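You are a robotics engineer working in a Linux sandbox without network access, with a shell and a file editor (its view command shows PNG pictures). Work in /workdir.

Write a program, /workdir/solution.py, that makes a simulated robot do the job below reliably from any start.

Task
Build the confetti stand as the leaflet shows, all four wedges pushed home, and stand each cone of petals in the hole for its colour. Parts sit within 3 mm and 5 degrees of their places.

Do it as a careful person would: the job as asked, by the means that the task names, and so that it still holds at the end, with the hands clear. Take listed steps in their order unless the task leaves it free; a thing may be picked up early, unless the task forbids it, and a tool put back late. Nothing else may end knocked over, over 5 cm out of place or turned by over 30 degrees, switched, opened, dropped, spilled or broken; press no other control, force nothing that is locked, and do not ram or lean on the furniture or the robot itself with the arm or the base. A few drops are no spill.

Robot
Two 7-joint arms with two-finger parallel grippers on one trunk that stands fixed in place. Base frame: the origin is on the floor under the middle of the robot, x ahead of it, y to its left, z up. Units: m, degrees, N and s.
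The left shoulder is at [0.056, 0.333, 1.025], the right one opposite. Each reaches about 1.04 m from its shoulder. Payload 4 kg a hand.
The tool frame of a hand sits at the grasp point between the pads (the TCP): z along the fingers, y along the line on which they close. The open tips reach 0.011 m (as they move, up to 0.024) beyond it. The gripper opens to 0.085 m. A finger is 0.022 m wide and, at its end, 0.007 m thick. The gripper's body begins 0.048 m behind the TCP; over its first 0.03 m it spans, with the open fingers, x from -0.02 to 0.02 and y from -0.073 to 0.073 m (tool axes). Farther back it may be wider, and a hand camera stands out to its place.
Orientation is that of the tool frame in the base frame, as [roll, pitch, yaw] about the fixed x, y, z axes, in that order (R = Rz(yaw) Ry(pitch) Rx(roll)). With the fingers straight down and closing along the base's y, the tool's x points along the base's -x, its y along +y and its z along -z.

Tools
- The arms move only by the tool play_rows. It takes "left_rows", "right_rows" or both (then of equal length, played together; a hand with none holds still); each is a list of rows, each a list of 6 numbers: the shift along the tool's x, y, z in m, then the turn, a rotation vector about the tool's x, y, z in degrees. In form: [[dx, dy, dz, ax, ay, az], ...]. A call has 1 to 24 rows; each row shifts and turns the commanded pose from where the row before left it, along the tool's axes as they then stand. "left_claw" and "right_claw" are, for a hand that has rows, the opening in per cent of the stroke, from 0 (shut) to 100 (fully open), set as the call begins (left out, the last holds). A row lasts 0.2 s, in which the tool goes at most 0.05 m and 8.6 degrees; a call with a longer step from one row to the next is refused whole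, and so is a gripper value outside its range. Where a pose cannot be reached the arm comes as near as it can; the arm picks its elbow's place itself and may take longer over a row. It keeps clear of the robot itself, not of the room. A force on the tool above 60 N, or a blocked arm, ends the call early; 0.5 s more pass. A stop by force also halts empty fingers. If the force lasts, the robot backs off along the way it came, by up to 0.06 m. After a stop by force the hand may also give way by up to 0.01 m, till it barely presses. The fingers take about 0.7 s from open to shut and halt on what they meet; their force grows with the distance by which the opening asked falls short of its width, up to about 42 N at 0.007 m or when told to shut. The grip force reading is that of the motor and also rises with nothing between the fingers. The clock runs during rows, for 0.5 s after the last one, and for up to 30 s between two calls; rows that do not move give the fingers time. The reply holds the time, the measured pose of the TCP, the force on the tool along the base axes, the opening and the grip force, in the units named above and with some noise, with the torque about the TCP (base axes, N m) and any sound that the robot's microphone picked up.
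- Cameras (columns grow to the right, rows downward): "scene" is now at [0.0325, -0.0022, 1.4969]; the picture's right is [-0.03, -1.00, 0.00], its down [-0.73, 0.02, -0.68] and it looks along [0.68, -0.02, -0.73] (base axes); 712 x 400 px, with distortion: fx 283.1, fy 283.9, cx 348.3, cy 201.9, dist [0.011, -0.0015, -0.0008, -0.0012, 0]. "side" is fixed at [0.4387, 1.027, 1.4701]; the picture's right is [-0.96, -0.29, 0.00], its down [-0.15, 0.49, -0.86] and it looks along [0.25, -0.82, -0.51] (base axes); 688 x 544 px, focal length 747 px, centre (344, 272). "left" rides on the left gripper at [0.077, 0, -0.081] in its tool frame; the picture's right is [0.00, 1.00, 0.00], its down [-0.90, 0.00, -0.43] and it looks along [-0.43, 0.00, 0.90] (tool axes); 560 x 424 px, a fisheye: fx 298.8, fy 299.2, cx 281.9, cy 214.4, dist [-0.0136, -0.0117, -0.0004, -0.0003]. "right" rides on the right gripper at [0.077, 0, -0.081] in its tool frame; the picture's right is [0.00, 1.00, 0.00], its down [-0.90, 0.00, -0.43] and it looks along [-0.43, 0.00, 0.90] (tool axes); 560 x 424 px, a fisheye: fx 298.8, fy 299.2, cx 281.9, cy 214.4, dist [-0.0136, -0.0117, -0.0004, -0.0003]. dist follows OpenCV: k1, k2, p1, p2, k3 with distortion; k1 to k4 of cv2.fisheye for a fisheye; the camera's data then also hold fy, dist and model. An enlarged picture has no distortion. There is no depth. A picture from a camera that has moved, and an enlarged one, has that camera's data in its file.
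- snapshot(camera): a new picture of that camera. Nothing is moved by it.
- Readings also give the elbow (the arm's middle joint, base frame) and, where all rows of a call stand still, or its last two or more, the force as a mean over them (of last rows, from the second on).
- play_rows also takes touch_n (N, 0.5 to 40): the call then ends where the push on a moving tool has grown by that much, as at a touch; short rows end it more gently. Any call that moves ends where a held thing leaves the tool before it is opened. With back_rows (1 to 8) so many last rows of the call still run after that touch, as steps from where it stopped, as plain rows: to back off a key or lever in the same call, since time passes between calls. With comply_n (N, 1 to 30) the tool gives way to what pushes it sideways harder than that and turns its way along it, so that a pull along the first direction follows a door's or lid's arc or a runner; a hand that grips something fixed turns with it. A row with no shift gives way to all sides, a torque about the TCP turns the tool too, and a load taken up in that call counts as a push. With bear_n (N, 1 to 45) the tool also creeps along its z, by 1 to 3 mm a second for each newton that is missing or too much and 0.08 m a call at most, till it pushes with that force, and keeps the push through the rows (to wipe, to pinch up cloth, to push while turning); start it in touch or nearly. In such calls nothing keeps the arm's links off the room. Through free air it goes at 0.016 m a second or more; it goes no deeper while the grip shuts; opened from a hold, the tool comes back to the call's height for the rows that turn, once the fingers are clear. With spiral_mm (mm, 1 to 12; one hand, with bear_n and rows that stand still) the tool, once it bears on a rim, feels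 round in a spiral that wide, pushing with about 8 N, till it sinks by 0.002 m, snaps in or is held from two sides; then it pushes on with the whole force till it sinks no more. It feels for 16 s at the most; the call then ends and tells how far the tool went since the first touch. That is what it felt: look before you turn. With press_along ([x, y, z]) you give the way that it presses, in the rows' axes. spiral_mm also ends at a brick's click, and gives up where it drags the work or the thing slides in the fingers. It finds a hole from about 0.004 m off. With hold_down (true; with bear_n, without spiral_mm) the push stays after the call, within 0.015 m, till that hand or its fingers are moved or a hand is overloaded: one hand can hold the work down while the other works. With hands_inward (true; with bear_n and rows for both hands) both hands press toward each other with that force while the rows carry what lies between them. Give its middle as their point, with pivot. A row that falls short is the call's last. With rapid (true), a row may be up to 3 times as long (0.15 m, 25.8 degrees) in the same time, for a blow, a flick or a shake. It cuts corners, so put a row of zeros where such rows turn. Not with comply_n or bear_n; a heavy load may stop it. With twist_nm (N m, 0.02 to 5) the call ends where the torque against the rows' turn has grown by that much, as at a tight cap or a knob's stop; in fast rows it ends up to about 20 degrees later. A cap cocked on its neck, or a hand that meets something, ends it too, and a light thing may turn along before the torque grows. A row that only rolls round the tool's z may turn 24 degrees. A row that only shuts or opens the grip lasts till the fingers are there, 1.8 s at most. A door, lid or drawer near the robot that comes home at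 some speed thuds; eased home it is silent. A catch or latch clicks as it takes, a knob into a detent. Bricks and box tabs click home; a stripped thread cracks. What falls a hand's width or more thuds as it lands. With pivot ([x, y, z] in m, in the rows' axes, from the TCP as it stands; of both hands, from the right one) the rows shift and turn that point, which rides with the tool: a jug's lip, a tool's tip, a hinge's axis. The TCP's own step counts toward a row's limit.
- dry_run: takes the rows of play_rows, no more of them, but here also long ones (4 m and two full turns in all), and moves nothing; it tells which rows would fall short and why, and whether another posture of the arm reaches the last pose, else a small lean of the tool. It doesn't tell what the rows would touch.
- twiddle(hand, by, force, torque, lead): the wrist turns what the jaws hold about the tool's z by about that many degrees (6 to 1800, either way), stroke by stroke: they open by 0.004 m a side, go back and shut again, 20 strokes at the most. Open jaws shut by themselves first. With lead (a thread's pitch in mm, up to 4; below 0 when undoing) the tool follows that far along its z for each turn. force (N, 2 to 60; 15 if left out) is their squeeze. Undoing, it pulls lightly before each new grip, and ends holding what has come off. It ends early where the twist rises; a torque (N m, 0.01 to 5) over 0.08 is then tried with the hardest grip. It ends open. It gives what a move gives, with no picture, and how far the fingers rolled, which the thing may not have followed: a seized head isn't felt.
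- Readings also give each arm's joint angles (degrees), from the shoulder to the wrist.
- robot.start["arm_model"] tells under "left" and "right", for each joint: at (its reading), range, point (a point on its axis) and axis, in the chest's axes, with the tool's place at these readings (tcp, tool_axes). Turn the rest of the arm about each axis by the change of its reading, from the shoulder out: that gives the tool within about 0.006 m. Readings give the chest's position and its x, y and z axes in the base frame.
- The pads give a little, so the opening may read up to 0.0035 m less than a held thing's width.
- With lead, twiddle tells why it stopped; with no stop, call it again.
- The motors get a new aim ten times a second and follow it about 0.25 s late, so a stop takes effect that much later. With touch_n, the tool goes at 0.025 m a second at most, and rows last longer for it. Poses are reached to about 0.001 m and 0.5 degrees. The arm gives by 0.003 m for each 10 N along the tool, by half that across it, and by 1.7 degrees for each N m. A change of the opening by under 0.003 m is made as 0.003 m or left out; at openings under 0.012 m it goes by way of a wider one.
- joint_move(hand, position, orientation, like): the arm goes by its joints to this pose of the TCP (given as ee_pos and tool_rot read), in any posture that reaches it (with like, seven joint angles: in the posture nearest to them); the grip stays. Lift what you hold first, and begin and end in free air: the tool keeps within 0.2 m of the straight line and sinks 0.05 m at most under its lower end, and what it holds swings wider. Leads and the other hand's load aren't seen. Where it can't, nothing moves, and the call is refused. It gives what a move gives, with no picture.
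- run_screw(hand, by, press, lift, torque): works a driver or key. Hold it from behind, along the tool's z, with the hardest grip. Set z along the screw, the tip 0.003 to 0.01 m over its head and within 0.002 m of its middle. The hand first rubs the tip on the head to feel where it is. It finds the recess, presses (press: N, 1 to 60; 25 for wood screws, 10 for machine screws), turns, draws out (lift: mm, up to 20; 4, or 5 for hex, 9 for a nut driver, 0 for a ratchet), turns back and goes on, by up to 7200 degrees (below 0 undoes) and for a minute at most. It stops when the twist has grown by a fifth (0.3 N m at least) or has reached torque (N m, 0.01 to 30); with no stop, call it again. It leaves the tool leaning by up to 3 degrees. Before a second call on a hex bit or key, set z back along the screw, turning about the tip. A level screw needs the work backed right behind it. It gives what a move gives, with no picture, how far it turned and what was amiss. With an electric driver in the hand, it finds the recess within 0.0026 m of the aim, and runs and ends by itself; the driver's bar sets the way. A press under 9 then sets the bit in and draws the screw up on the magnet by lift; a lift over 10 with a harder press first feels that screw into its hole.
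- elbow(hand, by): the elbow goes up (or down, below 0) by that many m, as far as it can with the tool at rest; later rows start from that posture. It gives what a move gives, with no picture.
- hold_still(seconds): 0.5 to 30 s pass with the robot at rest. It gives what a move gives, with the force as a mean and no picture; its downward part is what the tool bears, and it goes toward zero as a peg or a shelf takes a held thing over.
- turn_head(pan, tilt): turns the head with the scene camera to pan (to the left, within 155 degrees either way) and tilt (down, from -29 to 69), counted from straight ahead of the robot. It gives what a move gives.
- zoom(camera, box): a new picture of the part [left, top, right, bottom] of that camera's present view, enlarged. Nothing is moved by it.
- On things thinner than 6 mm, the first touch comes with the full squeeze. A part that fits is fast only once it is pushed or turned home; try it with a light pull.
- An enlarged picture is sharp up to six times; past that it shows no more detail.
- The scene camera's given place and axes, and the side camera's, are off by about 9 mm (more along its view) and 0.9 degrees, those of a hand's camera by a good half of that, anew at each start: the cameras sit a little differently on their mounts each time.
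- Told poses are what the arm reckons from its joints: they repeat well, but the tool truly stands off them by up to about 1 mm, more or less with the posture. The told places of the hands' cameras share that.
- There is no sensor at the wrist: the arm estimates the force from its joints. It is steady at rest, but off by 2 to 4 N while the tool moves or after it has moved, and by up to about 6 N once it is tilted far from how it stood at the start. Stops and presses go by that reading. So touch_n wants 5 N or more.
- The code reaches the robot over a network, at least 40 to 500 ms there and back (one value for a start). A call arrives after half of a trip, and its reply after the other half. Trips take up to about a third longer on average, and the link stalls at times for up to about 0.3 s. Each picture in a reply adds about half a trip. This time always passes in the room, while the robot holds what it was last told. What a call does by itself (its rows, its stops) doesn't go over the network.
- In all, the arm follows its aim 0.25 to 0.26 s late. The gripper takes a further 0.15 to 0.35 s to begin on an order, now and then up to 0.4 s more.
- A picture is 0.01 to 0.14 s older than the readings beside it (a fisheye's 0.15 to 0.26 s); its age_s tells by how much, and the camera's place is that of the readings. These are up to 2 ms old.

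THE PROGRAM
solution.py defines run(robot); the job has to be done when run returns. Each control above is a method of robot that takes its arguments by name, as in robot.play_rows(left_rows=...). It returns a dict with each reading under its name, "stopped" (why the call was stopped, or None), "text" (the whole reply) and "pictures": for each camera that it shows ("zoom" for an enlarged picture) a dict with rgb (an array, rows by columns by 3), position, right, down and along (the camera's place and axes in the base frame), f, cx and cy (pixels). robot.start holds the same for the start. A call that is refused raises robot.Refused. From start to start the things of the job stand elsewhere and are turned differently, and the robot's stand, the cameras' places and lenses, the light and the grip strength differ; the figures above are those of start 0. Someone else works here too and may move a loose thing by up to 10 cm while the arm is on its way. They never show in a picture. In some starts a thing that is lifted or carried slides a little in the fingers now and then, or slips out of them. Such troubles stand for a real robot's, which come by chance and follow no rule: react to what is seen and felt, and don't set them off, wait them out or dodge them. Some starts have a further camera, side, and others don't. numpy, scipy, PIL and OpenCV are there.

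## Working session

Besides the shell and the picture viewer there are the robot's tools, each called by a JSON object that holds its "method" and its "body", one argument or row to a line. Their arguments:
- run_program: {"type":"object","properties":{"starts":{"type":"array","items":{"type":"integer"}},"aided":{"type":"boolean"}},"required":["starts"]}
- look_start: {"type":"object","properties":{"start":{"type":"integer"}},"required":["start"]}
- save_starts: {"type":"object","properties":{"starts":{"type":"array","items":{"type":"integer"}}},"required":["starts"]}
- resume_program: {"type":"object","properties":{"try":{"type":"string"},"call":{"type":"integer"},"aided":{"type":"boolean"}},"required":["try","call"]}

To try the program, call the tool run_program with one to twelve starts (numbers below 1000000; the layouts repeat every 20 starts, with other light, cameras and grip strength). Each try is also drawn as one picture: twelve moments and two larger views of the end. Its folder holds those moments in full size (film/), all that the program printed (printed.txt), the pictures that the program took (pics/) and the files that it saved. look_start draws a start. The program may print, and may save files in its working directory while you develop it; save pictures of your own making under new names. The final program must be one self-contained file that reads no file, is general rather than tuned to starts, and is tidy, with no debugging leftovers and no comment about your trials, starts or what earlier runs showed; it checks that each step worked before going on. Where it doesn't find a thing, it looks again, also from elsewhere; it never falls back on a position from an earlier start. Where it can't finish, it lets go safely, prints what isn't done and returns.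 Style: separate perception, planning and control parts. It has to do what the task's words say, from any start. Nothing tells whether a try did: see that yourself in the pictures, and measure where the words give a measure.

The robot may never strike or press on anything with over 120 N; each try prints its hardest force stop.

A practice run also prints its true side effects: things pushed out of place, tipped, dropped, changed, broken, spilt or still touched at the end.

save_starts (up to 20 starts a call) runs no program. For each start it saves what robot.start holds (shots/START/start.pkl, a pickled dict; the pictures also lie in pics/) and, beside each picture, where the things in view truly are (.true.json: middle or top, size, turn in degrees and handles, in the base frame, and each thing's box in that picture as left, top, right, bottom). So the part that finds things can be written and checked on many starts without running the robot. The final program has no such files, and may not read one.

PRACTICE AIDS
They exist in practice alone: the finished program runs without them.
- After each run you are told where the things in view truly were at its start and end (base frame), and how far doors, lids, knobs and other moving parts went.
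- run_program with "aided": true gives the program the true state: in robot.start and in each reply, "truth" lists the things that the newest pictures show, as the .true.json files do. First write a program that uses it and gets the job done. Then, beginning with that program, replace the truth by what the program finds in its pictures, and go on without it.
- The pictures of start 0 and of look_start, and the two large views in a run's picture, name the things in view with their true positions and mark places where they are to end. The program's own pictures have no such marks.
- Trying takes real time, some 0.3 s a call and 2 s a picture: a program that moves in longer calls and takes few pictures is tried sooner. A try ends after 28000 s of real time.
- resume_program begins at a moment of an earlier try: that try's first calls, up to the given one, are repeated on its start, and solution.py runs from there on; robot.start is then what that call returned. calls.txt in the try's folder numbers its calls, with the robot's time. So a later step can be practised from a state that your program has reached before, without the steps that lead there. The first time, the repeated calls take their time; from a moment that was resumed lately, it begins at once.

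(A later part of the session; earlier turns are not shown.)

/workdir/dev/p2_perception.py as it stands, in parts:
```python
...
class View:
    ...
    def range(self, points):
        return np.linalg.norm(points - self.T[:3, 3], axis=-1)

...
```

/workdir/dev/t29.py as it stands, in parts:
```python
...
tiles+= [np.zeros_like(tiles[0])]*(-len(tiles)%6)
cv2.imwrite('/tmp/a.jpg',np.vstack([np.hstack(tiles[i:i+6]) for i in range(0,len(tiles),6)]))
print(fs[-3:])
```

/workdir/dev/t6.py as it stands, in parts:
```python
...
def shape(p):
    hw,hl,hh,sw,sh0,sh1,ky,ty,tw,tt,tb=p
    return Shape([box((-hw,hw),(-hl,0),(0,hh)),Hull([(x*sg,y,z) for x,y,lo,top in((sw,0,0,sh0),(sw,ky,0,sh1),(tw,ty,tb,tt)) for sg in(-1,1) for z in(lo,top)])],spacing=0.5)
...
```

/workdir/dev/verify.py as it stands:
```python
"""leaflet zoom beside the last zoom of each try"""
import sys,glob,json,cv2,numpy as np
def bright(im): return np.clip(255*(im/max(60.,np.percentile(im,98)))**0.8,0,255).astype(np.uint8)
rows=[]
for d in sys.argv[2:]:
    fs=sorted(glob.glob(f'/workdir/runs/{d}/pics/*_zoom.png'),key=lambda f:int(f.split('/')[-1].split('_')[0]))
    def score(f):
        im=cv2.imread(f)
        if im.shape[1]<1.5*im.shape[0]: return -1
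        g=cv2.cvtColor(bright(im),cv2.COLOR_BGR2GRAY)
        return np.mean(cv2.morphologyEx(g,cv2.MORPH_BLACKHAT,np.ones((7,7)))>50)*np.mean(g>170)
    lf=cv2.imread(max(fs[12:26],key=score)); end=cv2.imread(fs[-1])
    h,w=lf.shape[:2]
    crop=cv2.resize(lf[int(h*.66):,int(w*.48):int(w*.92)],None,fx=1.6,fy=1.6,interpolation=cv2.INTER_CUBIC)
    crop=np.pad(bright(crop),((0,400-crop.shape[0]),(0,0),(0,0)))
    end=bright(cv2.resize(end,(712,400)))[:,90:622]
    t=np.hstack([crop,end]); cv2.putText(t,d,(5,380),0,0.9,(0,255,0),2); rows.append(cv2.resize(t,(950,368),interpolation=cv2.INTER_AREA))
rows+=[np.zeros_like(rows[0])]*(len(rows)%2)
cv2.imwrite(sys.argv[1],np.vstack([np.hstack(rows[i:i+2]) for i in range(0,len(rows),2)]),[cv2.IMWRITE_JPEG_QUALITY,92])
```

{"method": "run_program", "body": {
  "starts": [47,49,50,51,52,53,54,55,56,57,58,59]
}}

```text
start 47: the program ran to its end; ended at 1145 s after 730 calls; force stops 0; side effects: none; picture: runs/032_start47/film.png
truly, at the start (base frame, m): stand base middle [0.788, -0.016, 0.751], turned -94.0 degrees; stand side middle [0.782, -0.244, 0.845], turned -100.0 degrees; stand side middle [0.772, -0.303, 0.845], turned -100.0 degrees; front rail middle [0.742, -0.412, 0.761], turned -1.0 degrees; sign board middle [0.741, -0.462, 0.772], turned -1.0 degrees; cone shelf middle [0.533, -0.012, 0.758], turned -91.0 degrees; locking wedge middle [0.535, -0.219, 0.747], turned 72.0 degrees; locking wedge middle [0.558, -0.292, 0.747], turned -121.0 degrees; cone shelf middle [0.619, -0.014, 0.758], turned -91.0 degrees; locking wedge middle [0.643, -0.308, 0.747], turned 85.0 degrees; locking wedge middle [0.613, -0.253, 0.747], turned -65.0 degrees; confetti cone middle [0.616, 0.384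, 0.802], turned -80.0 degrees; confetti cone middle [0.7, 0.325, 0.802], turned -30.0 degrees; confetti cone middle [0.545, 0.372, 0.802], turned 20.0 degrees; confetti cone middle [0.641, 0.242, 0.802], turned 70.0 degrees; confetti cone middle [0.771, 0.337, 0.802], turned 120.0 degrees
truly, at the end (base frame, m): stand base middle [0.788, -0.016, 0.751], turned -94.0 degrees; stand side middle [0.794, 0.118, 0.847], turned -94.0 degrees; stand side middle [0.777, -0.151, 0.847], turned -93.0 degrees; front rail middle [0.708, -0.012, 0.787], turned 86.0 degrees; sign board middle [0.863, -0.021, 0.947], turned 86.0 degrees; cone shelf middle [0.817, -0.019, 0.892], turned -94.0 degrees; locking wedge middle [0.826, 0.118, 0.904], turned 87.0 degrees; locking wedge middle [0.808, -0.155, 0.904], turned -94.0 degrees; cone shelf middle [0.752, -0.014, 0.852], turned -93.0 degrees; locking wedge middle [0.76, 0.122, 0.864], turned 86.0 degrees; locking wedge middle [0.744, -0.151, 0.864], turned -93.0 degrees; confetti cone middle [0.821, 0.029, 0.865], turned -78.0 degrees; confetti cone middle [0.755, 0.034, 0.825], turned -26.0 degrees; confetti cone middle [0.812, -0.114, 0.865], turned 19.0 degrees; confetti cone middle [0.749, -0.065, 0.825], turned 76.0 degrees; confetti cone middle [0.757, 0.082, 0.825], turned 124.0 degrees
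the front rail: the rail slipped out of the fingers
The stand is built and filled.

start 49: the program ran to its end; ended at 1087 s after 649 calls; force stops 0; side effects: none; picture: runs/032_start49/film.png
truly, at the start (base frame, m): stand base middle [0.808, -0.006, 0.751], turned -91.0 degrees; stand side middle [0.811, -0.226, 0.845], turned -83.0 degrees; stand side middle [0.818, -0.286, 0.845], turned -83.0 degrees; front rail middle [0.757, -0.388, 0.761], turned 0.0 degrees; sign board middle [0.756, -0.438, 0.772], turned 0.0 degrees; cone shelf middle [0.552, 0.008, 0.758], turned -88.0 degrees; locking wedge middle [0.649, -0.214, 0.747], turned 52.0 degrees; locking wedge middle [0.659, -0.309, 0.747], turned -109.0 degrees; cone shelf middle [0.638, 0.011, 0.758], turned -88.0 degrees; locking wedge middle [0.53, -0.202, 0.747], turned 117.0 degrees; locking wedge middle [0.606, -0.195, 0.747], turned -99.0 degrees; confetti cone middle [0.612, 0.384, 0.802], turned -88.0 degrees; confetti cone middle [0.686, 0.314, 0.802], turned -38.0 degrees; confetti cone middle [0.54, 0.382, 0.802], turned 12.0 degrees; confetti cone middle [0.616, 0.24, 0.802], turned 62.0 degrees; confetti cone middle [0.758, 0.316, 0.802], turned 112.0 degrees
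truly, at the end (base frame, m): stand base middle [0.808, -0.006, 0.751], turned -91.0 degrees; stand side middle [0.809, 0.129, 0.847], turned -91.0 degrees; stand side middle [0.803, -0.141, 0.847], turned -91.0 degrees; front rail middle [0.728, -0.005, 0.787], turned 89.0 degrees; sign board middle [0.884, -0.008, 0.947], turned 89.0 degrees; cone shelf middle [0.837, -0.007, 0.892], turned -91.0 degrees; locking wedge middle [0.84, 0.13, 0.904], turned 90.0 degrees; locking wedge middle [0.769, -0.142, 0.864], turned -91.0 degrees; cone shelf middle [0.772, -0.005, 0.852], turned -91.0 degrees; locking wedge middle [0.775, 0.131, 0.864], turned 89.0 degrees; locking wedge middle [0.834, -0.143, 0.904], turned -91.0 degrees; confetti cone middle [0.839, 0.041, 0.865], turned -91.0 degrees; confetti cone middle [0.774, 0.042, 0.825], turned -39.0 degrees; confetti cone middle [0.836, -0.102, 0.865], turned 6.0 degrees; confetti cone middle [0.772, -0.053, 0.825], turned 59.0 degrees; confetti cone middle [0.773, 0.092, 0.825], turned 111.0 degrees
The stand is built and filled.

start 50: the program ran to its end; ended at 1461 s after 853 calls; force stops 0; side effects: none; picture: runs/032_start50/film.png
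truly, at the start (base frame, m): stand base middle [0.788, -0.028, 0.751], turned -88.0 degrees; stand side middle [0.725, -0.254, 0.845], turned -86.0 degrees; stand side middle [0.729, -0.314, 0.845], turned -86.0 degrees; front rail middle [0.747, -0.402, 0.761], turned -10.0 degrees; sign board middle [0.738, -0.451, 0.772], turned -10.0 degrees; cone shelf middle [0.532, 0.024, 0.758], turned -86.0 degrees; locking wedge middle [0.521, -0.244, 0.747], turned 107.0 degrees; locking wedge middle [0.54, -0.329, 0.747], turned -83.0 degrees; cone shelf middle [0.618, 0.03, 0.758], turned -86.0 degrees; locking wedge middle [0.649, -0.188, 0.747], turned 74.0 degrees; locking wedge middle [0.565, -0.225, 0.747], turned -62.0 degrees; confetti cone middle [0.671, 0.423, 0.802], turned -71.0 degrees; confetti cone middle [0.763, 0.378, 0.802], turned -21.0 degrees; confetti cone middle [0.603, 0.4, 0.802], turned 29.0 degrees; confetti cone middle [0.718, 0.287, 0.802], turned 79.0 degrees; confetti cone middle [0.831, 0.402, 0.802], turned 129.0 degrees
truly, at the end (base frame, m): stand base middle [0.788, -0.028, 0.751], turned -88.0 degrees; stand side middle [0.78, 0.107, 0.847], turned -88.0 degrees; stand side middle [0.792, -0.163, 0.847], turned -88.0 degrees; front rail middle [0.709, -0.031, 0.787], turned 92.0 degrees; sign board middle [0.864, -0.024, 0.947], turned 92.0 degrees; cone shelf middle [0.818, -0.027, 0.892], turned -88.0 degrees; locking wedge middle [0.811, 0.11, 0.904], turned 93.0 degrees; locking wedge middle [0.823, -0.164, 0.904], turned -88.0 degrees; cone shelf middle [0.752, -0.029, 0.852], turned -88.0 degrees; locking wedge middle [0.747, 0.107, 0.864], turned 92.0 degrees; locking wedge middle [0.758, -0.166, 0.864], turned -88.0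 degrees; confetti cone middle [0.816, 0.019, 0.865], turned -74.0 degrees; confetti cone middle [0.751, 0.019, 0.825], turned -20.0 degrees; confetti cone middle [0.823, -0.123, 0.865], turned 26.0 degrees; confetti cone middle [0.755, -0.077, 0.825], turned 77.0 degrees; confetti cone middle [0.749, 0.067, 0.825], turned 130.0 degrees
the upper shelf: the shelf slipped out of the fingers
cone 5 from the right on the upper shelf: the fingers met something on the way to the cone
cone 5 from the right on the upper shelf: the fingers met something on the way to the cone
cone 5 from the right on the upper shelf: the fingers met something on the way to the cone
cone 5 from the right on the upper shelf: the fingers met something on the way to the cone
cone 5 from the right on the upper shelf: the fingers met something on the way to the cone
cone 5 from the right on the upper shelf: the fingers met something on the way to the cone
cone 5 from the right on the upper shelf: the fingers met something on the way to the cone
The stand is built and filled.

start 51: the program ran to its end; ended at 1247 s after 649 calls; force stops 0; side effects: none; picture: runs/032_start51/film.png
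truly, at the start (base frame, m): stand base middle [0.795, -0.004, 0.751], turned -90.0 degrees; stand side middle [0.816, -0.229, 0.845], turned -85.0 degrees; stand side middle [0.821, -0.289, 0.845], turned -85.0 degrees; front rail middle [0.68, -0.406, 0.761], turned -18.0 degrees; sign board middle [0.665, -0.454, 0.772], turned -18.0 degrees; cone shelf middle [0.555, -0.012, 0.758], turned -92.0 degrees; locking wedge middle [0.552, -0.237, 0.747], turned 78.0 degrees; locking wedge middle [0.513, -0.232, 0.747], turned -98.0 degrees; cone shelf middle [0.641, -0.016, 0.758], turned -92.0 degrees; locking wedge middle [0.67, -0.3, 0.747], turned 78.0 degrees; locking wedge middle [0.683, -0.234, 0.747], turned -85.0 degrees; confetti cone middle [0.639, 0.428, 0.802], turned -91.0 degrees; confetti cone middle [0.71, 0.354, 0.802], turned -41.0 degrees; confetti cone middle [0.567, 0.429, 0.802], turned 9.0 degrees; confetti cone middle [0.636, 0.284, 0.802], turned 59.0 degrees; confetti cone middle [0.782, 0.353, 0.802], turned 109.0 degrees
truly, at the end (base frame, m): stand base middle [0.795, -0.004, 0.751], turned -90.0 degrees; stand side middle [0.792, 0.131, 0.847], turned -90.0 degrees; stand side middle [0.792, -0.139, 0.847], turned -90.0 degrees; front rail middle [0.715, -0.004, 0.787], turned 90.0 degrees; sign board middle [0.87, -0.003, 0.947], turned 90.0 degrees; cone shelf middle [0.824, -0.003, 0.892], turned -90.0 degrees; locking wedge middle [0.824, 0.134, 0.904], turned 91.0 degrees; locking wedge middle [0.824, -0.14, 0.904], turned -90.0 degrees; cone shelf middle [0.759, -0.003, 0.852], turned -90.0 degrees; locking wedge middle [0.759, 0.133, 0.864], turned 90.0 degrees; locking wedge middle [0.759, -0.14, 0.864], turned -90.0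 degrees; confetti cone middle [0.825, 0.046, 0.865], turned -90.0 degrees; confetti cone middle [0.76, 0.044, 0.824], turned -37.0 degrees; confetti cone middle [0.825, -0.099, 0.865], turned 8.0 degrees; confetti cone middle [0.759, -0.051, 0.825], turned 60.0 degrees; confetti cone middle [0.76, 0.093, 0.825], turned 113.0 degrees
The stand is built and filled.

start 52: the program ran to its end; ended at 1066 s after 666 calls; force stops 0; side effects: none; picture: runs/032_start52/film.png
truly, at the start (base frame, m): stand base middle [0.791, -0.011, 0.751], turned -94.0 degrees; stand side middle [0.86, -0.236, 0.845], turned -82.0 degrees; stand side middle [0.868, -0.296, 0.845], turned -82.0 degrees; front rail middle [0.779, -0.367, 0.761], turned -2.0 degrees; sign board middle [0.777, -0.417, 0.772], turned -2.0 degrees; cone shelf middle [0.538, -0.031, 0.758], turned -94.0 degrees; locking wedge middle [0.528, -0.253, 0.747], turned 93.0 degrees; locking wedge middle [0.658, -0.314, 0.747], turned -90.0 degrees; cone shelf middle [0.624, -0.036, 0.758], turned -94.0 degrees; locking wedge middle [0.612, -0.257, 0.747], turned 84.0 degrees; locking wedge middle [0.688, -0.242, 0.747], turned -108.0 degrees; confetti cone middle [0.629, 0.392, 0.802], turned -97.0 degrees; confetti cone middle [0.691, 0.311, 0.802], turned -47.0 degrees; confetti cone middle [0.558, 0.401, 0.802], turned 3.0 degrees; confetti cone middle [0.611, 0.249, 0.802], turned 53.0 degrees; confetti cone middle [0.763, 0.302, 0.802], turned 103.0 degrees
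truly, at the end (base frame, m): stand base middle [0.791, -0.011, 0.751], turned -94.0 degrees; stand side middle [0.797, 0.124, 0.847], turned -94.0 degrees; stand side middle [0.78, -0.146, 0.847], turned -94.0 degrees; front rail middle [0.711, -0.006, 0.787], turned 87.0 degrees; sign board middle [0.866, -0.016, 0.947], turned 86.0 degrees; cone shelf middle [0.82, -0.013, 0.892], turned -94.0 degrees; locking wedge middle [0.828, 0.124, 0.904], turned 87.0 degrees; locking wedge middle [0.746, -0.146, 0.864], turned -93.0 degrees; cone shelf middle [0.755, -0.009, 0.852], turned -94.0 degrees; locking wedge middle [0.763, 0.128, 0.864], turned 86.0 degrees; locking wedge middle [0.811, -0.15, 0.904], turned -95.0 degrees; confetti cone middle [0.823, 0.035, 0.865], turned -93.0 degrees; confetti cone middle [0.759, 0.039, 0.825], turned -41.0 degrees; confetti cone middle [0.814, -0.109, 0.865], turned 4.0 degrees; confetti cone middle [0.753, -0.057, 0.825], turned 57.0 degrees; confetti cone middle [0.762, 0.086, 0.824], turned 109.0 degrees
The stand is built and filled.

start 53: the program ran to its end; ended at 1141 s after 688 calls; force stops 0; side effects: none; picture: runs/032_start53/film.png
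truly, at the start (base frame, m): stand base middle [0.796, -0.002, 0.751], turned -86.0 degrees; stand side middle [0.729, -0.223, 0.845], turned -92.0 degrees; stand side middle [0.726, -0.283, 0.845], turned -92.0 degrees; front rail middle [0.717, -0.388, 0.761], turned 10.0 degrees; sign board middle [0.726, -0.437, 0.772], turned 10.0 degrees; cone shelf middle [0.536, 0.016, 0.758], turned -93.0 degrees; locking wedge middle [0.527, -0.237, 0.747], turned 66.0 degrees; locking wedge middle [0.511, -0.335, 0.747], turned -82.0 degrees; cone shelf middle [0.622, 0.011, 0.758], turned -93.0 degrees; locking wedge middle [0.573, -0.243, 0.747], turned 104.0 degrees; locking wedge middle [0.6, -0.311, 0.747], turned -84.0 degrees; confetti cone middle [0.66, 0.424, 0.802], turned -75.0 degrees; confetti cone middle [0.748, 0.373, 0.802], turned -25.0 degrees; confetti cone middle [0.59, 0.406, 0.802], turned 25.0 degrees; confetti cone middle [0.696, 0.285, 0.802], turned 75.0 degrees; confetti cone middle [0.817, 0.391, 0.802], turned 125.0 degrees
truly, at the end (base frame, m): stand base middle [0.796, -0.002, 0.751], turned -86.0 degrees; stand side middle [0.784, 0.133, 0.848], turned -85.0 degrees; stand side middle [0.804, -0.137, 0.847], turned -86.0 degrees; front rail middle [0.716, -0.008, 0.787], turned 94.0 degrees; sign board middle [0.871, 0.004, 0.947], turned 94.0 degrees; cone shelf middle [0.825, 0.001, 0.893], turned -86.0 degrees; locking wedge middle [0.814, 0.138, 0.905], turned 96.0 degrees; locking wedge middle [0.771, -0.141, 0.864], turned -85.0 degrees; cone shelf middle [0.76, -0.004, 0.853], turned -86.0 degrees; locking wedge middle [0.75, 0.132, 0.865], turned 95.0 degrees; locking wedge middle [0.835, -0.136, 0.904], turned -86.0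 degrees; confetti cone middle [0.822, 0.049, 0.865], turned -71.0 degrees; confetti cone middle [0.757, 0.043, 0.825], turned -18.0 degrees; confetti cone middle [0.834, -0.095, 0.865], turned 27.0 degrees; confetti cone middle [0.764, -0.052, 0.825], turned 80.0 degrees; confetti cone middle [0.753, 0.092, 0.825], turned 132.0 degrees
The stand is built and filled.

start 54: the program ran to its end; ended at 1068 s after 653 calls; force stops 0; side effects: none; picture: runs/032_start54/film.png
truly, at the start (base frame, m): stand base middle [0.784, -0.013, 0.751], turned -92.0 degrees; stand side middle [0.805, -0.239, 0.845], turned -92.0 degrees; stand side middle [0.804, -0.299, 0.845], turned -92.0 degrees; front rail middle [0.757, -0.384, 0.761], turned 1.0 degrees; sign board middle [0.758, -0.434, 0.772], turned 1.0 degrees; cone shelf middle [0.536, -0.023, 0.758], turned -85.0 degrees; locking wedge middle [0.505, -0.282, 0.747], turned 91.0 degrees; locking wedge middle [0.663, -0.32, 0.747], turned -100.0 degrees; cone shelf middle [0.622, -0.016, 0.758], turned -85.0 degrees; locking wedge middle [0.638, -0.237, 0.747], turned 107.0 degrees; locking wedge middle [0.575, -0.248, 0.747], turned -113.0 degrees; confetti cone middle [0.61, 0.385, 0.802], turned -94.0 degrees; confetti cone middle [0.677, 0.308, 0.802], turned -44.0 degrees; confetti cone middle [0.538, 0.39, 0.802], turned 6.0 degrees; confetti cone middle [0.6, 0.241, 0.802], turned 56.0 degrees; confetti cone middle [0.748, 0.304, 0.802], turned 106.0 degrees
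truly, at the end (base frame, m): stand base middle [0.784, -0.013, 0.751], turned -92.0 degrees; stand side middle [0.785, 0.122, 0.847], turned -92.0 degrees; stand side middle [0.777, -0.148, 0.847], turned -92.0 degrees; front rail middle [0.704, -0.01, 0.787], turned 88.0 degrees; sign board middle [0.859, -0.015, 0.947], turned 88.0 degrees; cone shelf middle [0.812, -0.014, 0.892], turned -92.0 degrees; locking wedge middle [0.816, 0.124, 0.904], turned 89.0 degrees; locking wedge middle [0.808, -0.15, 0.904], turned -92.0 degrees; cone shelf middle [0.748, -0.012, 0.852], turned -92.0 degrees; locking wedge middle [0.752, 0.125, 0.864], turned 88.0 degrees; locking wedge middle [0.744, -0.149, 0.864], turned -92.0 degrees; confetti cone middle [0.815, 0.034, 0.865], turned -91.0 degrees; confetti cone middle [0.75, 0.037, 0.824], turned -39.0 degrees; confetti cone middle [0.81, -0.109, 0.865], turned 6.0 degrees; confetti cone middle [0.746, -0.06, 0.825], turned 58.0 degrees; confetti cone middle [0.752, 0.084, 0.824], turned 111.0 degrees
The stand is built and filled.

start 55: the program ran to its end; ended at 1104 s after 685 calls; force stops 0; side effects: none; picture: runs/032_start55/film.png
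truly, at the start (base frame, m): stand base middle [0.784, -0.025, 0.751], turned -94.0 degrees; stand side middle [0.78, -0.25, 0.845], turned -90.0 degrees; stand side middle [0.781, -0.31, 0.845], turned -90.0 degrees; front rail middle [0.722, -0.401, 0.761], turned 9.0 degrees; sign board middle [0.73, -0.45, 0.772], turned 9.0 degrees; cone shelf middle [0.525, -0.036, 0.758], turned -91.0 degrees; locking wedge middle [0.559, -0.24, 0.747], turned 110.0 degrees; locking wedge middle [0.636, -0.27, 0.747], turned -99.0 degrees; cone shelf middle [0.611, -0.037, 0.758], turned -91.0 degrees; locking wedge middle [0.597, -0.254, 0.747], turned 91.0 degrees; locking wedge middle [0.55, -0.295, 0.747], turned -111.0 degrees; confetti cone middle [0.652, 0.434, 0.802], turned -97.0 degrees; confetti cone middle [0.714, 0.353, 0.802], turned -47.0 degrees; confetti cone middle [0.58, 0.443, 0.802], turned 3.0 degrees; confetti cone middle [0.634, 0.291, 0.802], turned 53.0 degrees; confetti cone middle [0.786, 0.344, 0.802], turned 103.0 degrees
truly, at the end (base frame, m): stand base middle [0.784, -0.025, 0.751], turned -94.0 degrees; stand side middle [0.792, 0.11, 0.847], turned -94.0 degrees; stand side middle [0.772, -0.159, 0.847], turned -94.0 degrees; front rail middle [0.705, -0.019, 0.787], turned 86.0 degrees; sign board middle [0.86, -0.03, 0.947], turned 86.0 degrees; cone shelf middle [0.813, -0.027, 0.892], turned -94.0 degrees; locking wedge middle [0.823, 0.11, 0.904], turned 87.0 degrees; locking wedge middle [0.739, -0.159, 0.864], turned -94.0 degrees; cone shelf middle [0.749, -0.022, 0.852], turned -94.0 degrees; locking wedge middle [0.759, 0.114, 0.864], turned 86.0 degrees; locking wedge middle [0.803, -0.163, 0.904], turned -95.0 degrees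; confetti cone middle [0.817, 0.021, 0.865], turned -94.0 degrees; confetti cone middle [0.752, 0.026, 0.824], turned -42.0 degrees; confetti cone middle [0.807, -0.123, 0.865], turned 3.0 degrees; confetti cone middle [0.747, -0.069, 0.825], turned 55.0 degrees; confetti cone middle [0.756, 0.073, 0.825], turned 108.0 degrees
The stand is built and filled.

start 56: the program ran to its end; ended at 1069 s after 667 calls; force stops 0; side effects: none; picture: runs/032_start56/film.png
truly, at the start (base frame, m): stand base middle [0.796, -0.031, 0.751], turned -90.0 degrees; stand side middle [0.732, -0.249, 0.845], turned -86.0 degrees; stand side middle [0.737, -0.309, 0.845], turned -86.0 degrees; front rail middle [0.763, -0.414, 0.761], turned 0.0 degrees; sign board middle [0.763, -0.464, 0.772], turned 0.0 degrees; cone shelf middle [0.543, 0.016, 0.758], turned -86.0 degrees; locking wedge middle [0.559, -0.253, 0.747], turned 111.0 degrees; locking wedge middle [0.554, -0.33, 0.747], turned -70.0 degrees; cone shelf middle [0.629, 0.023, 0.758], turned -86.0 degrees; locking wedge middle [0.606, -0.213, 0.747], turned 97.0 degrees; locking wedge middle [0.605, -0.312, 0.747], turned -95.0 degrees; confetti cone middle [0.651, 0.398, 0.802], turned -88.0 degrees; confetti cone middle [0.725, 0.329, 0.802], turned -38.0 degrees; confetti cone middle [0.579, 0.396, 0.802], turned 12.0 degrees; confetti cone middle [0.656, 0.255, 0.802], turned 62.0 degrees; confetti cone middle [0.797, 0.331, 0.802], turned 112.0 degrees
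truly, at the end (base frame, m): stand base middle [0.796, -0.031, 0.751], turned -90.0 degrees; stand side middle [0.795, 0.104, 0.848], turned -91.0 degrees; stand side middle [0.793, -0.166, 0.847], turned -90.0 degrees; front rail middle [0.716, -0.03, 0.787], turned 90.0 degrees; sign board middle [0.871, -0.031, 0.947], turned 90.0 degrees; cone shelf middle [0.824, -0.031, 0.893], turned -90.0 degrees; locking wedge middle [0.761, 0.107, 0.865], turned 88.0 degrees; locking wedge middle [0.824, -0.168, 0.904], turned -92.0 degrees; cone shelf middle [0.76, -0.03, 0.853], turned -90.0 degrees; locking wedge middle [0.825, 0.107, 0.905], turned 90.0 degrees; locking wedge middle [0.759, -0.167, 0.864], turned -91.0 degrees; confetti cone middle [0.825, 0.018, 0.865], turned -90.0 degrees; confetti cone middle [0.761, 0.018, 0.825], turned -38.0 degrees; confetti cone middle [0.825, -0.126, 0.865], turned 7.0 degrees; confetti cone middle [0.76, -0.078, 0.825], turned 61.0 degrees; confetti cone middle [0.762, 0.066, 0.825], turned 113.0 degrees
The stand is built and filled.

start 57: the program ran to its end; ended at 1061 s after 688 calls; force stops 0; side effects: none; picture: runs/032_start57/film.png
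truly, at the start (base frame, m): stand base middle [0.776, -0.009, 0.751], turned -91.0 degrees; stand side middle [0.732, -0.234, 0.845], turned -100.0 degrees; stand side middle [0.721, -0.293, 0.845], turned -100.0 degrees; front rail middle [0.664, -0.403, 0.761], turned 3.0 degrees; sign board middle [0.667, -0.453, 0.772], turned 3.0 degrees; cone shelf middle [0.524, 0.003, 0.758], turned -91.0 degrees; locking wedge middle [0.512, -0.248, 0.747], turned 103.0 degrees; locking wedge middle [0.558, -0.28, 0.747], turned -123.0 degrees; cone shelf middle [0.61, 0.002, 0.758], turned -91.0 degrees; locking wedge middle [0.602, -0.205, 0.747], turned 90.0 degrees; locking wedge middle [0.602, -0.326, 0.747], turned -90.0 degrees; confetti cone middle [0.626, 0.398, 0.802], turned -72.0 degrees; confetti cone middle [0.717, 0.352, 0.802], turned -22.0 degrees; confetti cone middle [0.558, 0.375, 0.802], turned 28.0 degrees; confetti cone middle [0.672, 0.261, 0.802], turned 78.0 degrees; confetti cone middle [0.786, 0.375, 0.802], turned 128.0 degrees
truly, at the end (base frame, m): stand base middle [0.776, -0.009, 0.751], turned -91.0 degrees; stand side middle [0.777, 0.126, 0.847], turned -91.0 degrees; stand side middle [0.771, -0.144, 0.847], turned -91.0 degrees; front rail middle [0.696, -0.007, 0.787], turned 89.0 degrees; sign board middle [0.852, -0.01, 0.947], turned 89.0 degrees; cone shelf middle [0.805, -0.009, 0.892], turned -91.0 degrees; locking wedge middle [0.743, 0.129, 0.864], turned 89.0 degrees; locking wedge middle [0.738, -0.145, 0.864], turned -91.0 degrees; cone shelf middle [0.74, -0.008, 0.852], turned -91.0 degrees; locking wedge middle [0.808, 0.128, 0.904], turned 90.0 degrees; locking wedge middle [0.803, -0.146, 0.904], turned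 -92.0 degrees; confetti cone middle [0.806, 0.039, 0.865], turned -75.0 degrees; confetti cone middle [0.742, 0.04, 0.825], turned -24.0 degrees; confetti cone middle [0.804, -0.105, 0.865], turned 21.0 degrees; confetti cone middle [0.74, -0.056, 0.825], turned 74.0 degrees; confetti cone middle [0.744, 0.088, 0.824], turned 126.0 degrees
the upper right wedge: the wedge is not where it was
The stand is built and filled.

start 58: the program ran to its end; ended at 1126 s after 718 calls; force stops 0; side effects: none; picture: runs/032_start58/film.png
truly, at the start (base frame, m): stand base middle [0.805, -0.015, 0.751], turned -92.0 degrees; stand side middle [0.783, -0.24, 0.845], turned -84.0 degrees; stand side middle [0.789, -0.299, 0.845], turned -84.0 degrees; front rail middle [0.727, -0.366, 0.761], turned 1.0 degrees; sign board middle [0.727, -0.416, 0.772], turned 1.0 degrees; cone shelf middle [0.539, -0.026, 0.758], turned -84.0 degrees; locking wedge middle [0.538, -0.244, 0.747], turned 126.0 degrees; locking wedge middle [0.528, -0.323, 0.747], turned -93.0 degrees; cone shelf middle [0.625, -0.018, 0.758], turned -84.0 degrees; locking wedge middle [0.653, -0.228, 0.747], turned 104.0 degrees; locking wedge middle [0.597, -0.301, 0.747], turned -87.0 degrees; confetti cone middle [0.644, 0.404, 0.802], turned -94.0 degrees; confetti cone middle [0.711, 0.328, 0.802], turned -44.0 degrees; confetti cone middle [0.572, 0.409, 0.802], turned 6.0 degrees; confetti cone middle [0.635, 0.261, 0.802], turned 56.0 degrees; confetti cone middle [0.783, 0.323, 0.802], turned 106.0 degrees
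truly, at the end (base frame, m): stand base middle [0.805, -0.015, 0.751], turned -92.0 degrees; stand side middle [0.807, 0.12, 0.847], turned -92.0 degrees; stand side middle [0.798, -0.15, 0.847], turned -92.0 degrees; front rail middle [0.724, -0.013, 0.787], turned 88.0 degrees; sign board middle [0.88, -0.018, 0.947], turned 88.0 degrees; cone shelf middle [0.834, -0.016, 0.892], turned -92.0 degrees; locking wedge middle [0.838, 0.122, 0.904], turned 89.0 degrees; locking wedge middle [0.764, -0.151, 0.864], turned -92.0 degrees; cone shelf middle [0.768, -0.014, 0.852], turned -92.0 degrees; locking wedge middle [0.773, 0.123, 0.864], turned 88.0 degrees; locking wedge middle [0.829, -0.153, 0.904], turned -92.0 degrees; confetti cone middle [0.836, 0.032, 0.865], turned -93.0 degrees; confetti cone middle [0.771, 0.034, 0.825], turned -39.0 degrees; confetti cone middle [0.832, -0.112, 0.865], turned 6.0 degrees; confetti cone middle [0.768, -0.062, 0.825], turned 58.0 degrees; confetti cone middle [0.773, 0.082, 0.825], turned 110.0 degrees
the lower left wedge: the wedge is not where it was
The stand is built and filled.

start 59: the program ran to its end; ended at 1163 s after 692 calls; force stops 0; side effects: none; picture: runs/032_start59/film.png
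truly, at the start (base frame, m): stand base middle [0.791, -0.026, 0.751], turned -84.0 degrees; stand side middle [0.743, -0.242, 0.845], turned -90.0 degrees; stand side middle [0.743, -0.302, 0.845], turned -90.0 degrees; front rail middle [0.779, -0.423, 0.761], turned -18.0 degrees; sign board middle [0.764, -0.471, 0.772], turned -18.0 degrees; cone shelf middle [0.539, -0.031, 0.758], turned -89.0 degrees; locking wedge middle [0.547, -0.25, 0.747], turned 62.0 degrees; locking wedge middle [0.54, -0.318, 0.747], turned -101.0 degrees; cone shelf middle [0.625, -0.03, 0.758], turned -89.0 degrees; locking wedge middle [0.61, -0.235, 0.747], turned 100.0 degrees; locking wedge middle [0.59, -0.326, 0.747], turned -78.0 degrees; confetti cone middle [0.687, 0.419, 0.802], turned -100.0 degrees; confetti cone middle [0.745, 0.335, 0.802], turned -50.0 degrees; confetti cone middle [0.616, 0.431, 0.802], turned 0.0 degrees; confetti cone middle [0.662, 0.277, 0.802], turned 50.0 degrees; confetti cone middle [0.816, 0.323, 0.802], turned 100.0 degrees
truly, at the end (base frame, m): stand base middle [0.791, -0.026, 0.751], turned -84.0 degrees; stand side middle [0.775, 0.108, 0.847], turned -84.0 degrees; stand side middle [0.803, -0.16, 0.847], turned -84.0 degrees; front rail middle [0.711, -0.034, 0.787], turned 96.0 degrees; sign board middle [0.866, -0.018, 0.947], turned 96.0 degrees; cone shelf middle [0.82, -0.022, 0.892], turned -84.0 degrees; locking wedge middle [0.741, 0.106, 0.864], turned 96.0 degrees; locking wedge middle [0.834, -0.158, 0.904], turned -84.0 degrees; cone shelf middle [0.755, -0.029, 0.852], turned -84.0 degrees; locking wedge middle [0.805, 0.114, 0.904], turned 97.0 degrees; locking wedge middle [0.77, -0.165, 0.864], turned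 -84.0 degrees; confetti cone middle [0.818, 0.023, 0.866], turned -109.0 degrees; confetti cone middle [0.752, 0.018, 0.825], turned -47.0 degrees; confetti cone middle [0.831, -0.118, 0.865], turned -1.0 degrees; confetti cone middle [0.761, -0.078, 0.825], turned 51.0 degrees; confetti cone middle [0.745, 0.066, 0.825], turned 103.0 degrees
The stand is built and filled.
```

```bash
cd /workdir/dev; python3 verify.py /tmp/v1.jpg 032_start{47,49,50,51,52,53}; python3 verify.py /tmp/v2.jpg 032_start{54,55,56,57,58,59}; ls ../runs/032_start50; sed -n '560,720p' ../runs/032_start50/calls.txt | cut -c1-150 | grep -n "" | sed -n '1,70p'
```

```text
calls.txt
film
film.png
pics
printed.txt
solution.py
1:560 890.2 s zoom
2:561 891.3 s zoom
3:562 897.1 s zoom
4:563 898.0 s zoom
5:564 899.1 s zoom
6:565 901.0 s zoom
7:566 902.5 s zoom
8:567 906.1 s play_rows
9:568 906.2 s zoom
10:569 928.7 s zoom
11:570 928.8 s zoom
12:571 929.0 s zoom
13:572 932.3 s play_rows
14:573 932.4 s zoom
15:574 932.5 s zoom
16:575 934.0 s play_rows
17:576 936.4 s play_rows
18:577 938.3 s play_rows
19:578 941.3 s play_rows
20:579 941.4 s zoom
21:580 942.4 s zoom
22:581 947.8 s zoom
23:582 948.7 s zoom
24:583 949.8 s zoom
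25:584 951.6 s zoom
26:585 953.0 s zoom
27:586 956.7 s play_rows
28:587 956.8 s zoom
29:588 978.0 s zoom
30:589 978.1 s zoom
31:590 978.3 s zoom
32:591 981.5 s play_rows
33:592 981.6 s zoom
34:593 981.7 s zoom
35:594 984.0 s play_rows
36:595 986.4 s play_rows
37:596 988.1 s play_rows
38:597 991.3 s play_rows
39:598 991.4 s zoom
40:599 992.4 s zoom
41:600 998.1 s zoom
42:601 998.9 s zoom
43:602 1000.0 s zoom
44:603 1001.9 s zoom
45:604 1003.4 s zoom
46:605 1007.0 s play_rows
47:606 1007.1 s zoom
48:607 1028.1 s zoom
49:608 1028.2 s zoom
50:609 1028.4 s zoom
51:610 1031.7 s play_rows
52:611 1031.7 s zoom
53:612 1031.8 s zoom
54:613 1033.3 s play_rows
55:614 1035.7 s play_rows
56:615 1038.3 s play_rows
57:616 1041.3 s play_rows
58:617 1043.4 s joint_move
59:618 1043.5 s zoom
60:619 1044.5 s zoom
61:620 1049.9 s zoom
62:621 1050.8 s zoom
63:622 1051.8 s zoom
64:623 1053.6 s zoom
65:624 1055.0 s zoom
66:625 1058.7 s play_rows
67:626 1058.7 s zoom
68:627 1080.6 s zoom
69:628 1080.8 s zoom
70:629 1080.9 s zoom
```

View /tmp/v1.jpg

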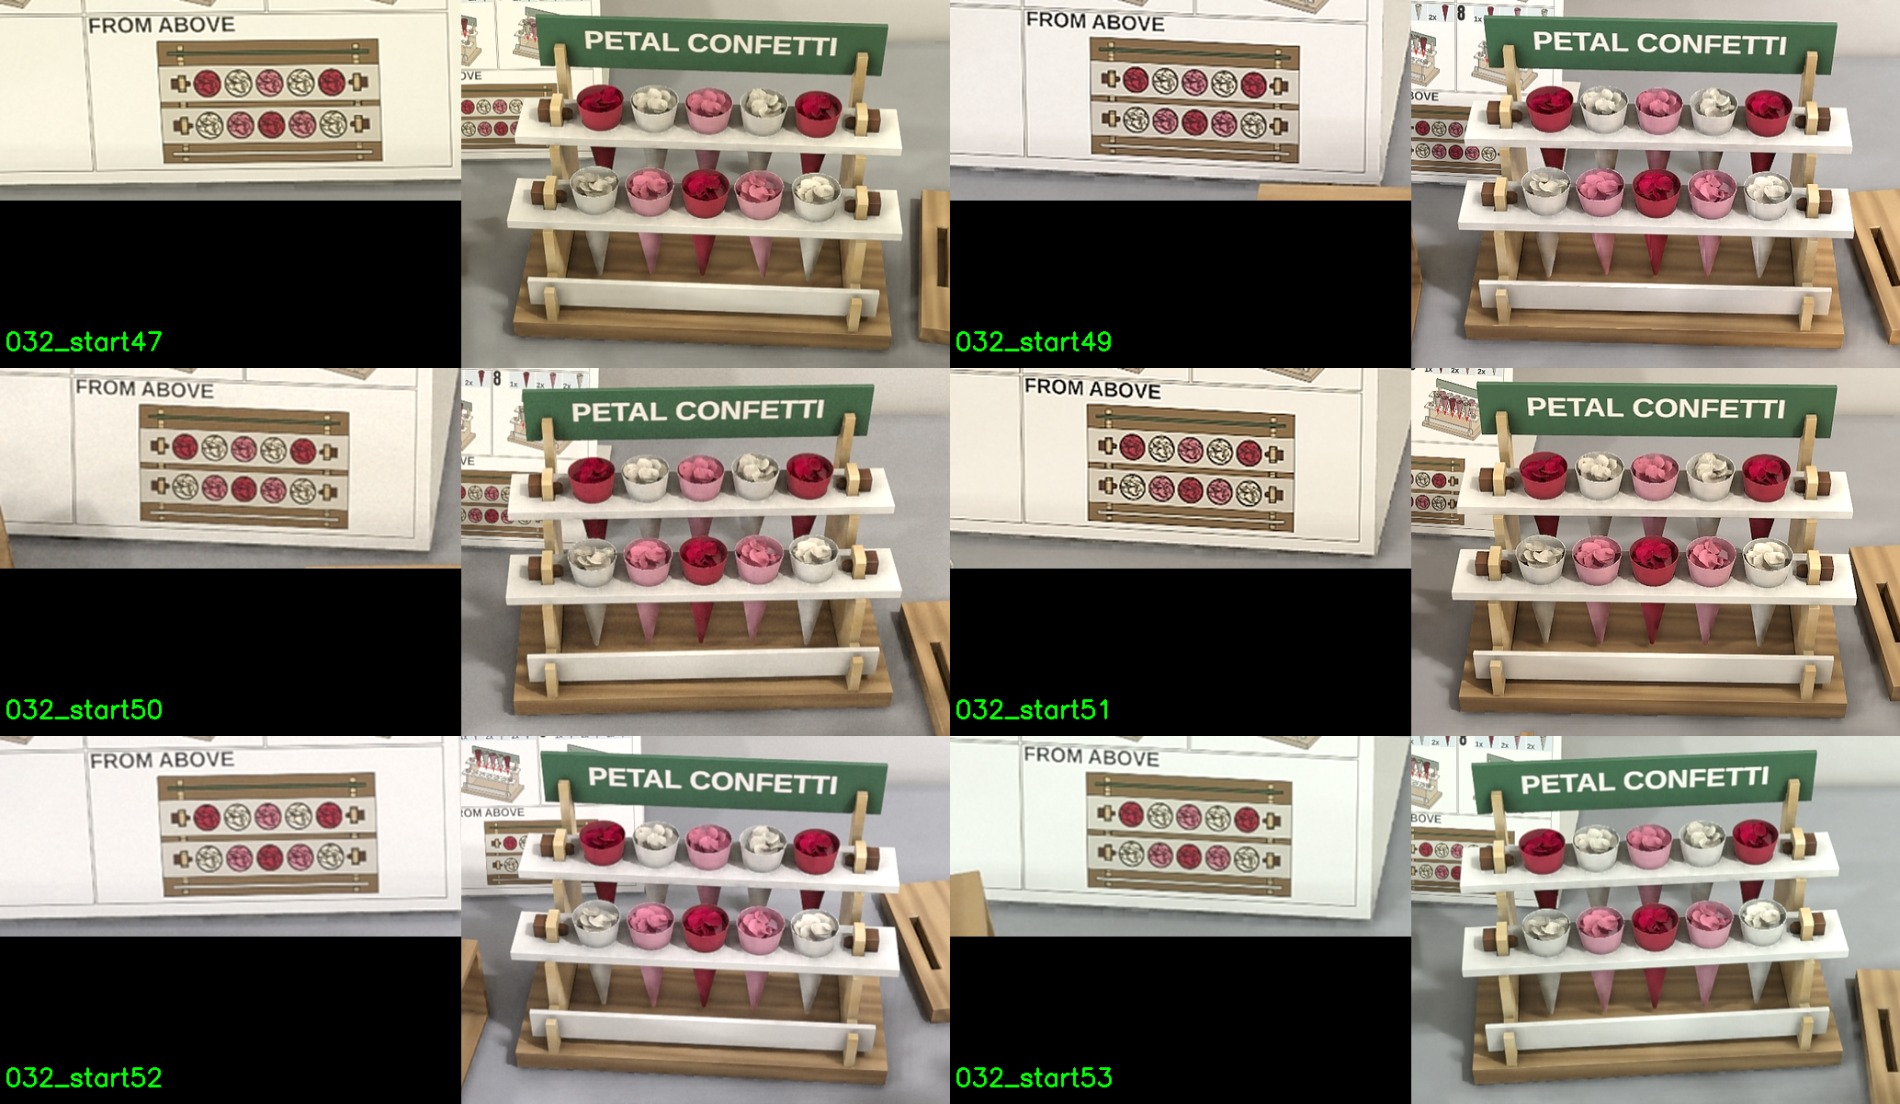

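View /tmp/v2.jpg

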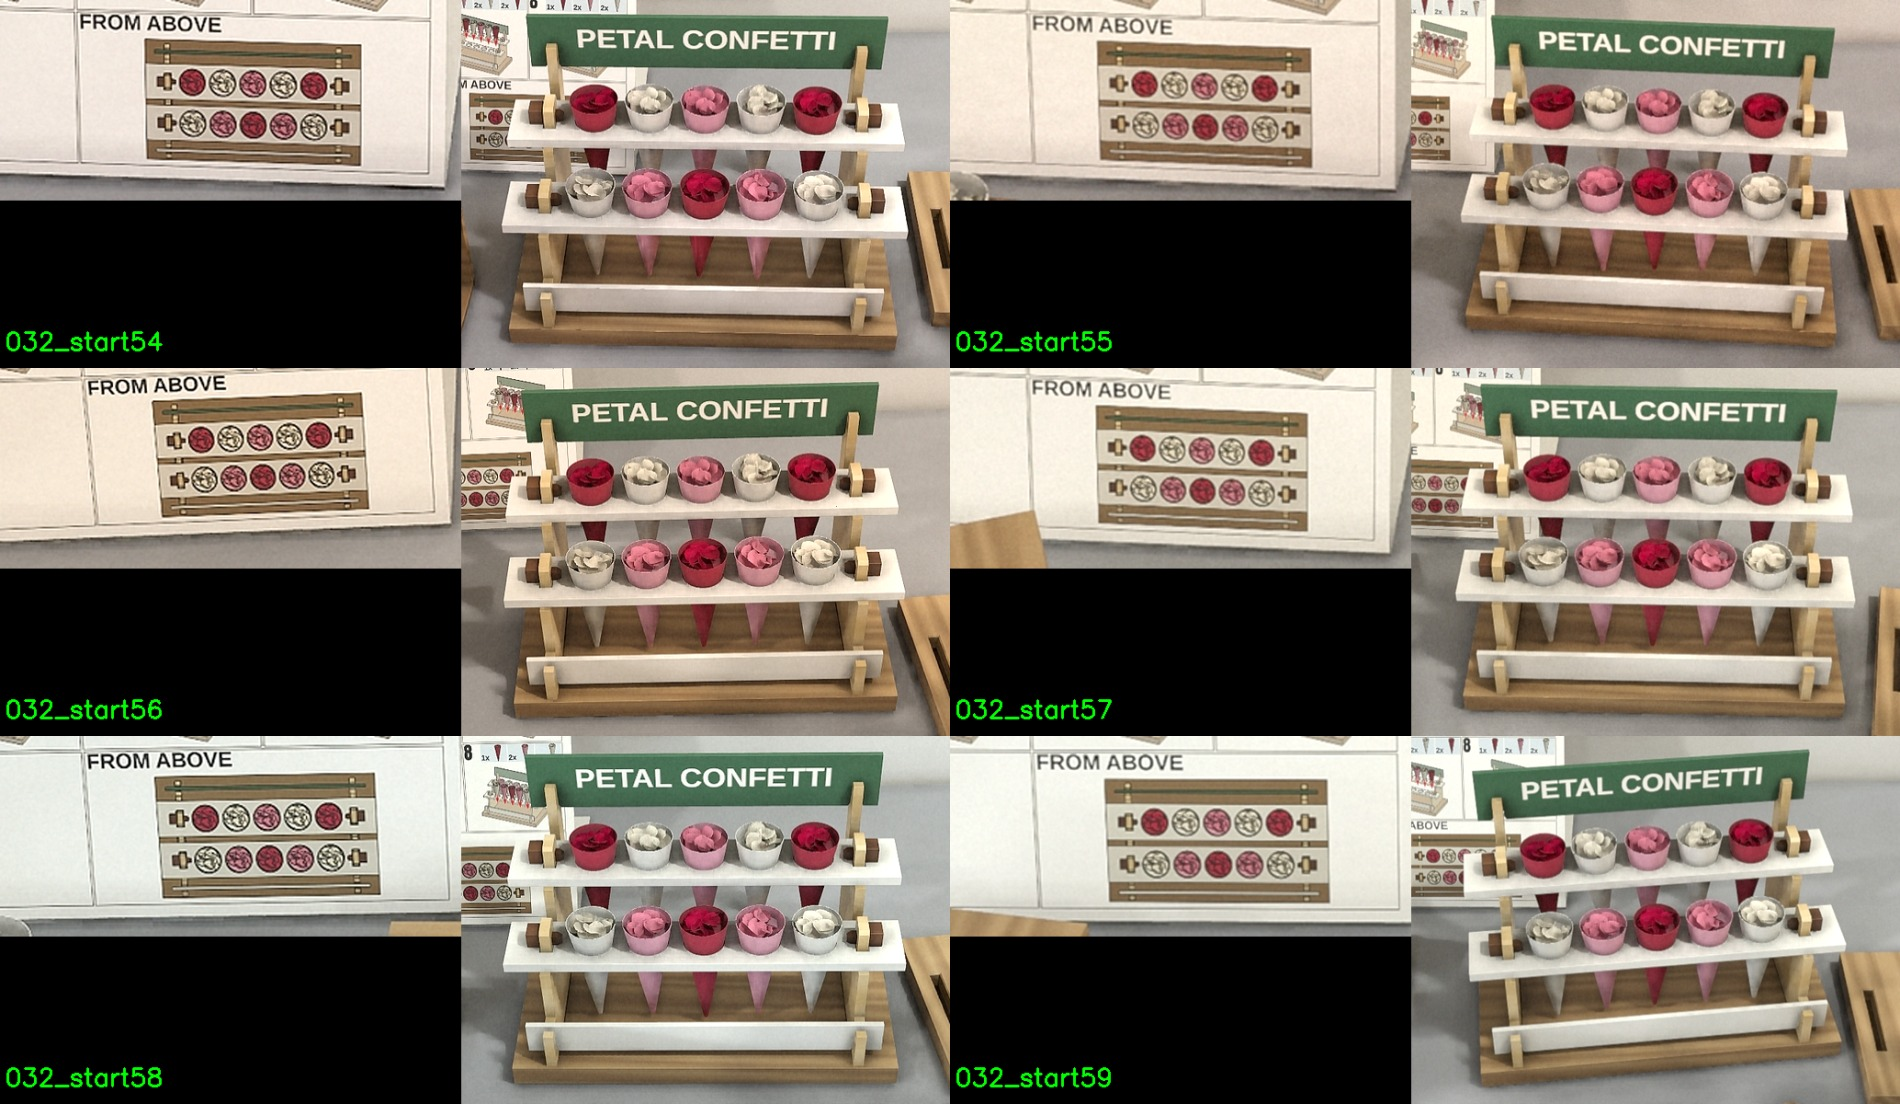

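```bash
cd /workdir/dev; cat > zm.py <<'E'
import sys,glob,cv2,numpy as np
d,a,b=sys.argv[1],int(sys.argv[2]),int(sys.argv[3]); W=int(sys.argv[4]) if len(sys.argv)>4 else 320
fs=[f for f in sorted(glob.glob(f'/workdir/runs/{d}/pics/*_zoom.png')) if a<=int(f.split('/')[-1].split('_')[0])<=b]
tiles=[]
for f in fs:
    im=cv2.imread(f); im=np.clip(255*(im/max(60.,np.percentile(im,98)))**0.8,0,255).astype(np.uint8)
    k=min(W/im.shape[1],W*.75/im.shape[0]); t=cv2.resize(im,None,fx=k,fy=k,interpolation=cv2.INTER_AREA)[:int(W*.75),:W]; t=np.pad(t,((0,int(W*.75)-t.shape[0]),(0,W-t.shape[1]),(0,0)))
    cv2.putText(t,f.split('/')[-1][:3],(3,15),0,0.5,(0,255,0),1); tiles.append(t)
n=1600//W
tiles+= [np.zeros_like(tiles[0])]*(-len(tiles)%n)
cv2.imwrite('/tmp/a.jpg',np.vstack([np.hstack(tiles[i:i+n]) for i in range(0,len(tiles),n)]))
E
python3 zm.py 032_start50 545 576; sed -n '535,560p' ../runs/032_start50/calls.txt | tr '\n' ';'
```

```text
535 844.4 s play_rows;536 845.2 s play_rows;537 846.0 s play_rows;538 849.6 s play_rows;539 855.0 s play_rows;540 855.1 s zoom;541 855.2 s zoom;542 857.9 s play_rows;543 861.1 s play_rows;544 861.1 s zoom;545 861.3 s zoom;546 863.8 s play_rows;547 865.0 s play_rows;548 866.8 s play_rows;549 866.9 s zoom;550 867.0 s zoom;551 870.2 s play_rows;552 870.3 s zoom;553 870.4 s zoom;554 873.1 s play_rows;555 875.5 s play_rows;556 877.3 s play_rows;557 882.5 s play_rows;558 887.2 s play_rows;559 890.1 s joint_move;560 890.2 s zoom;
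```

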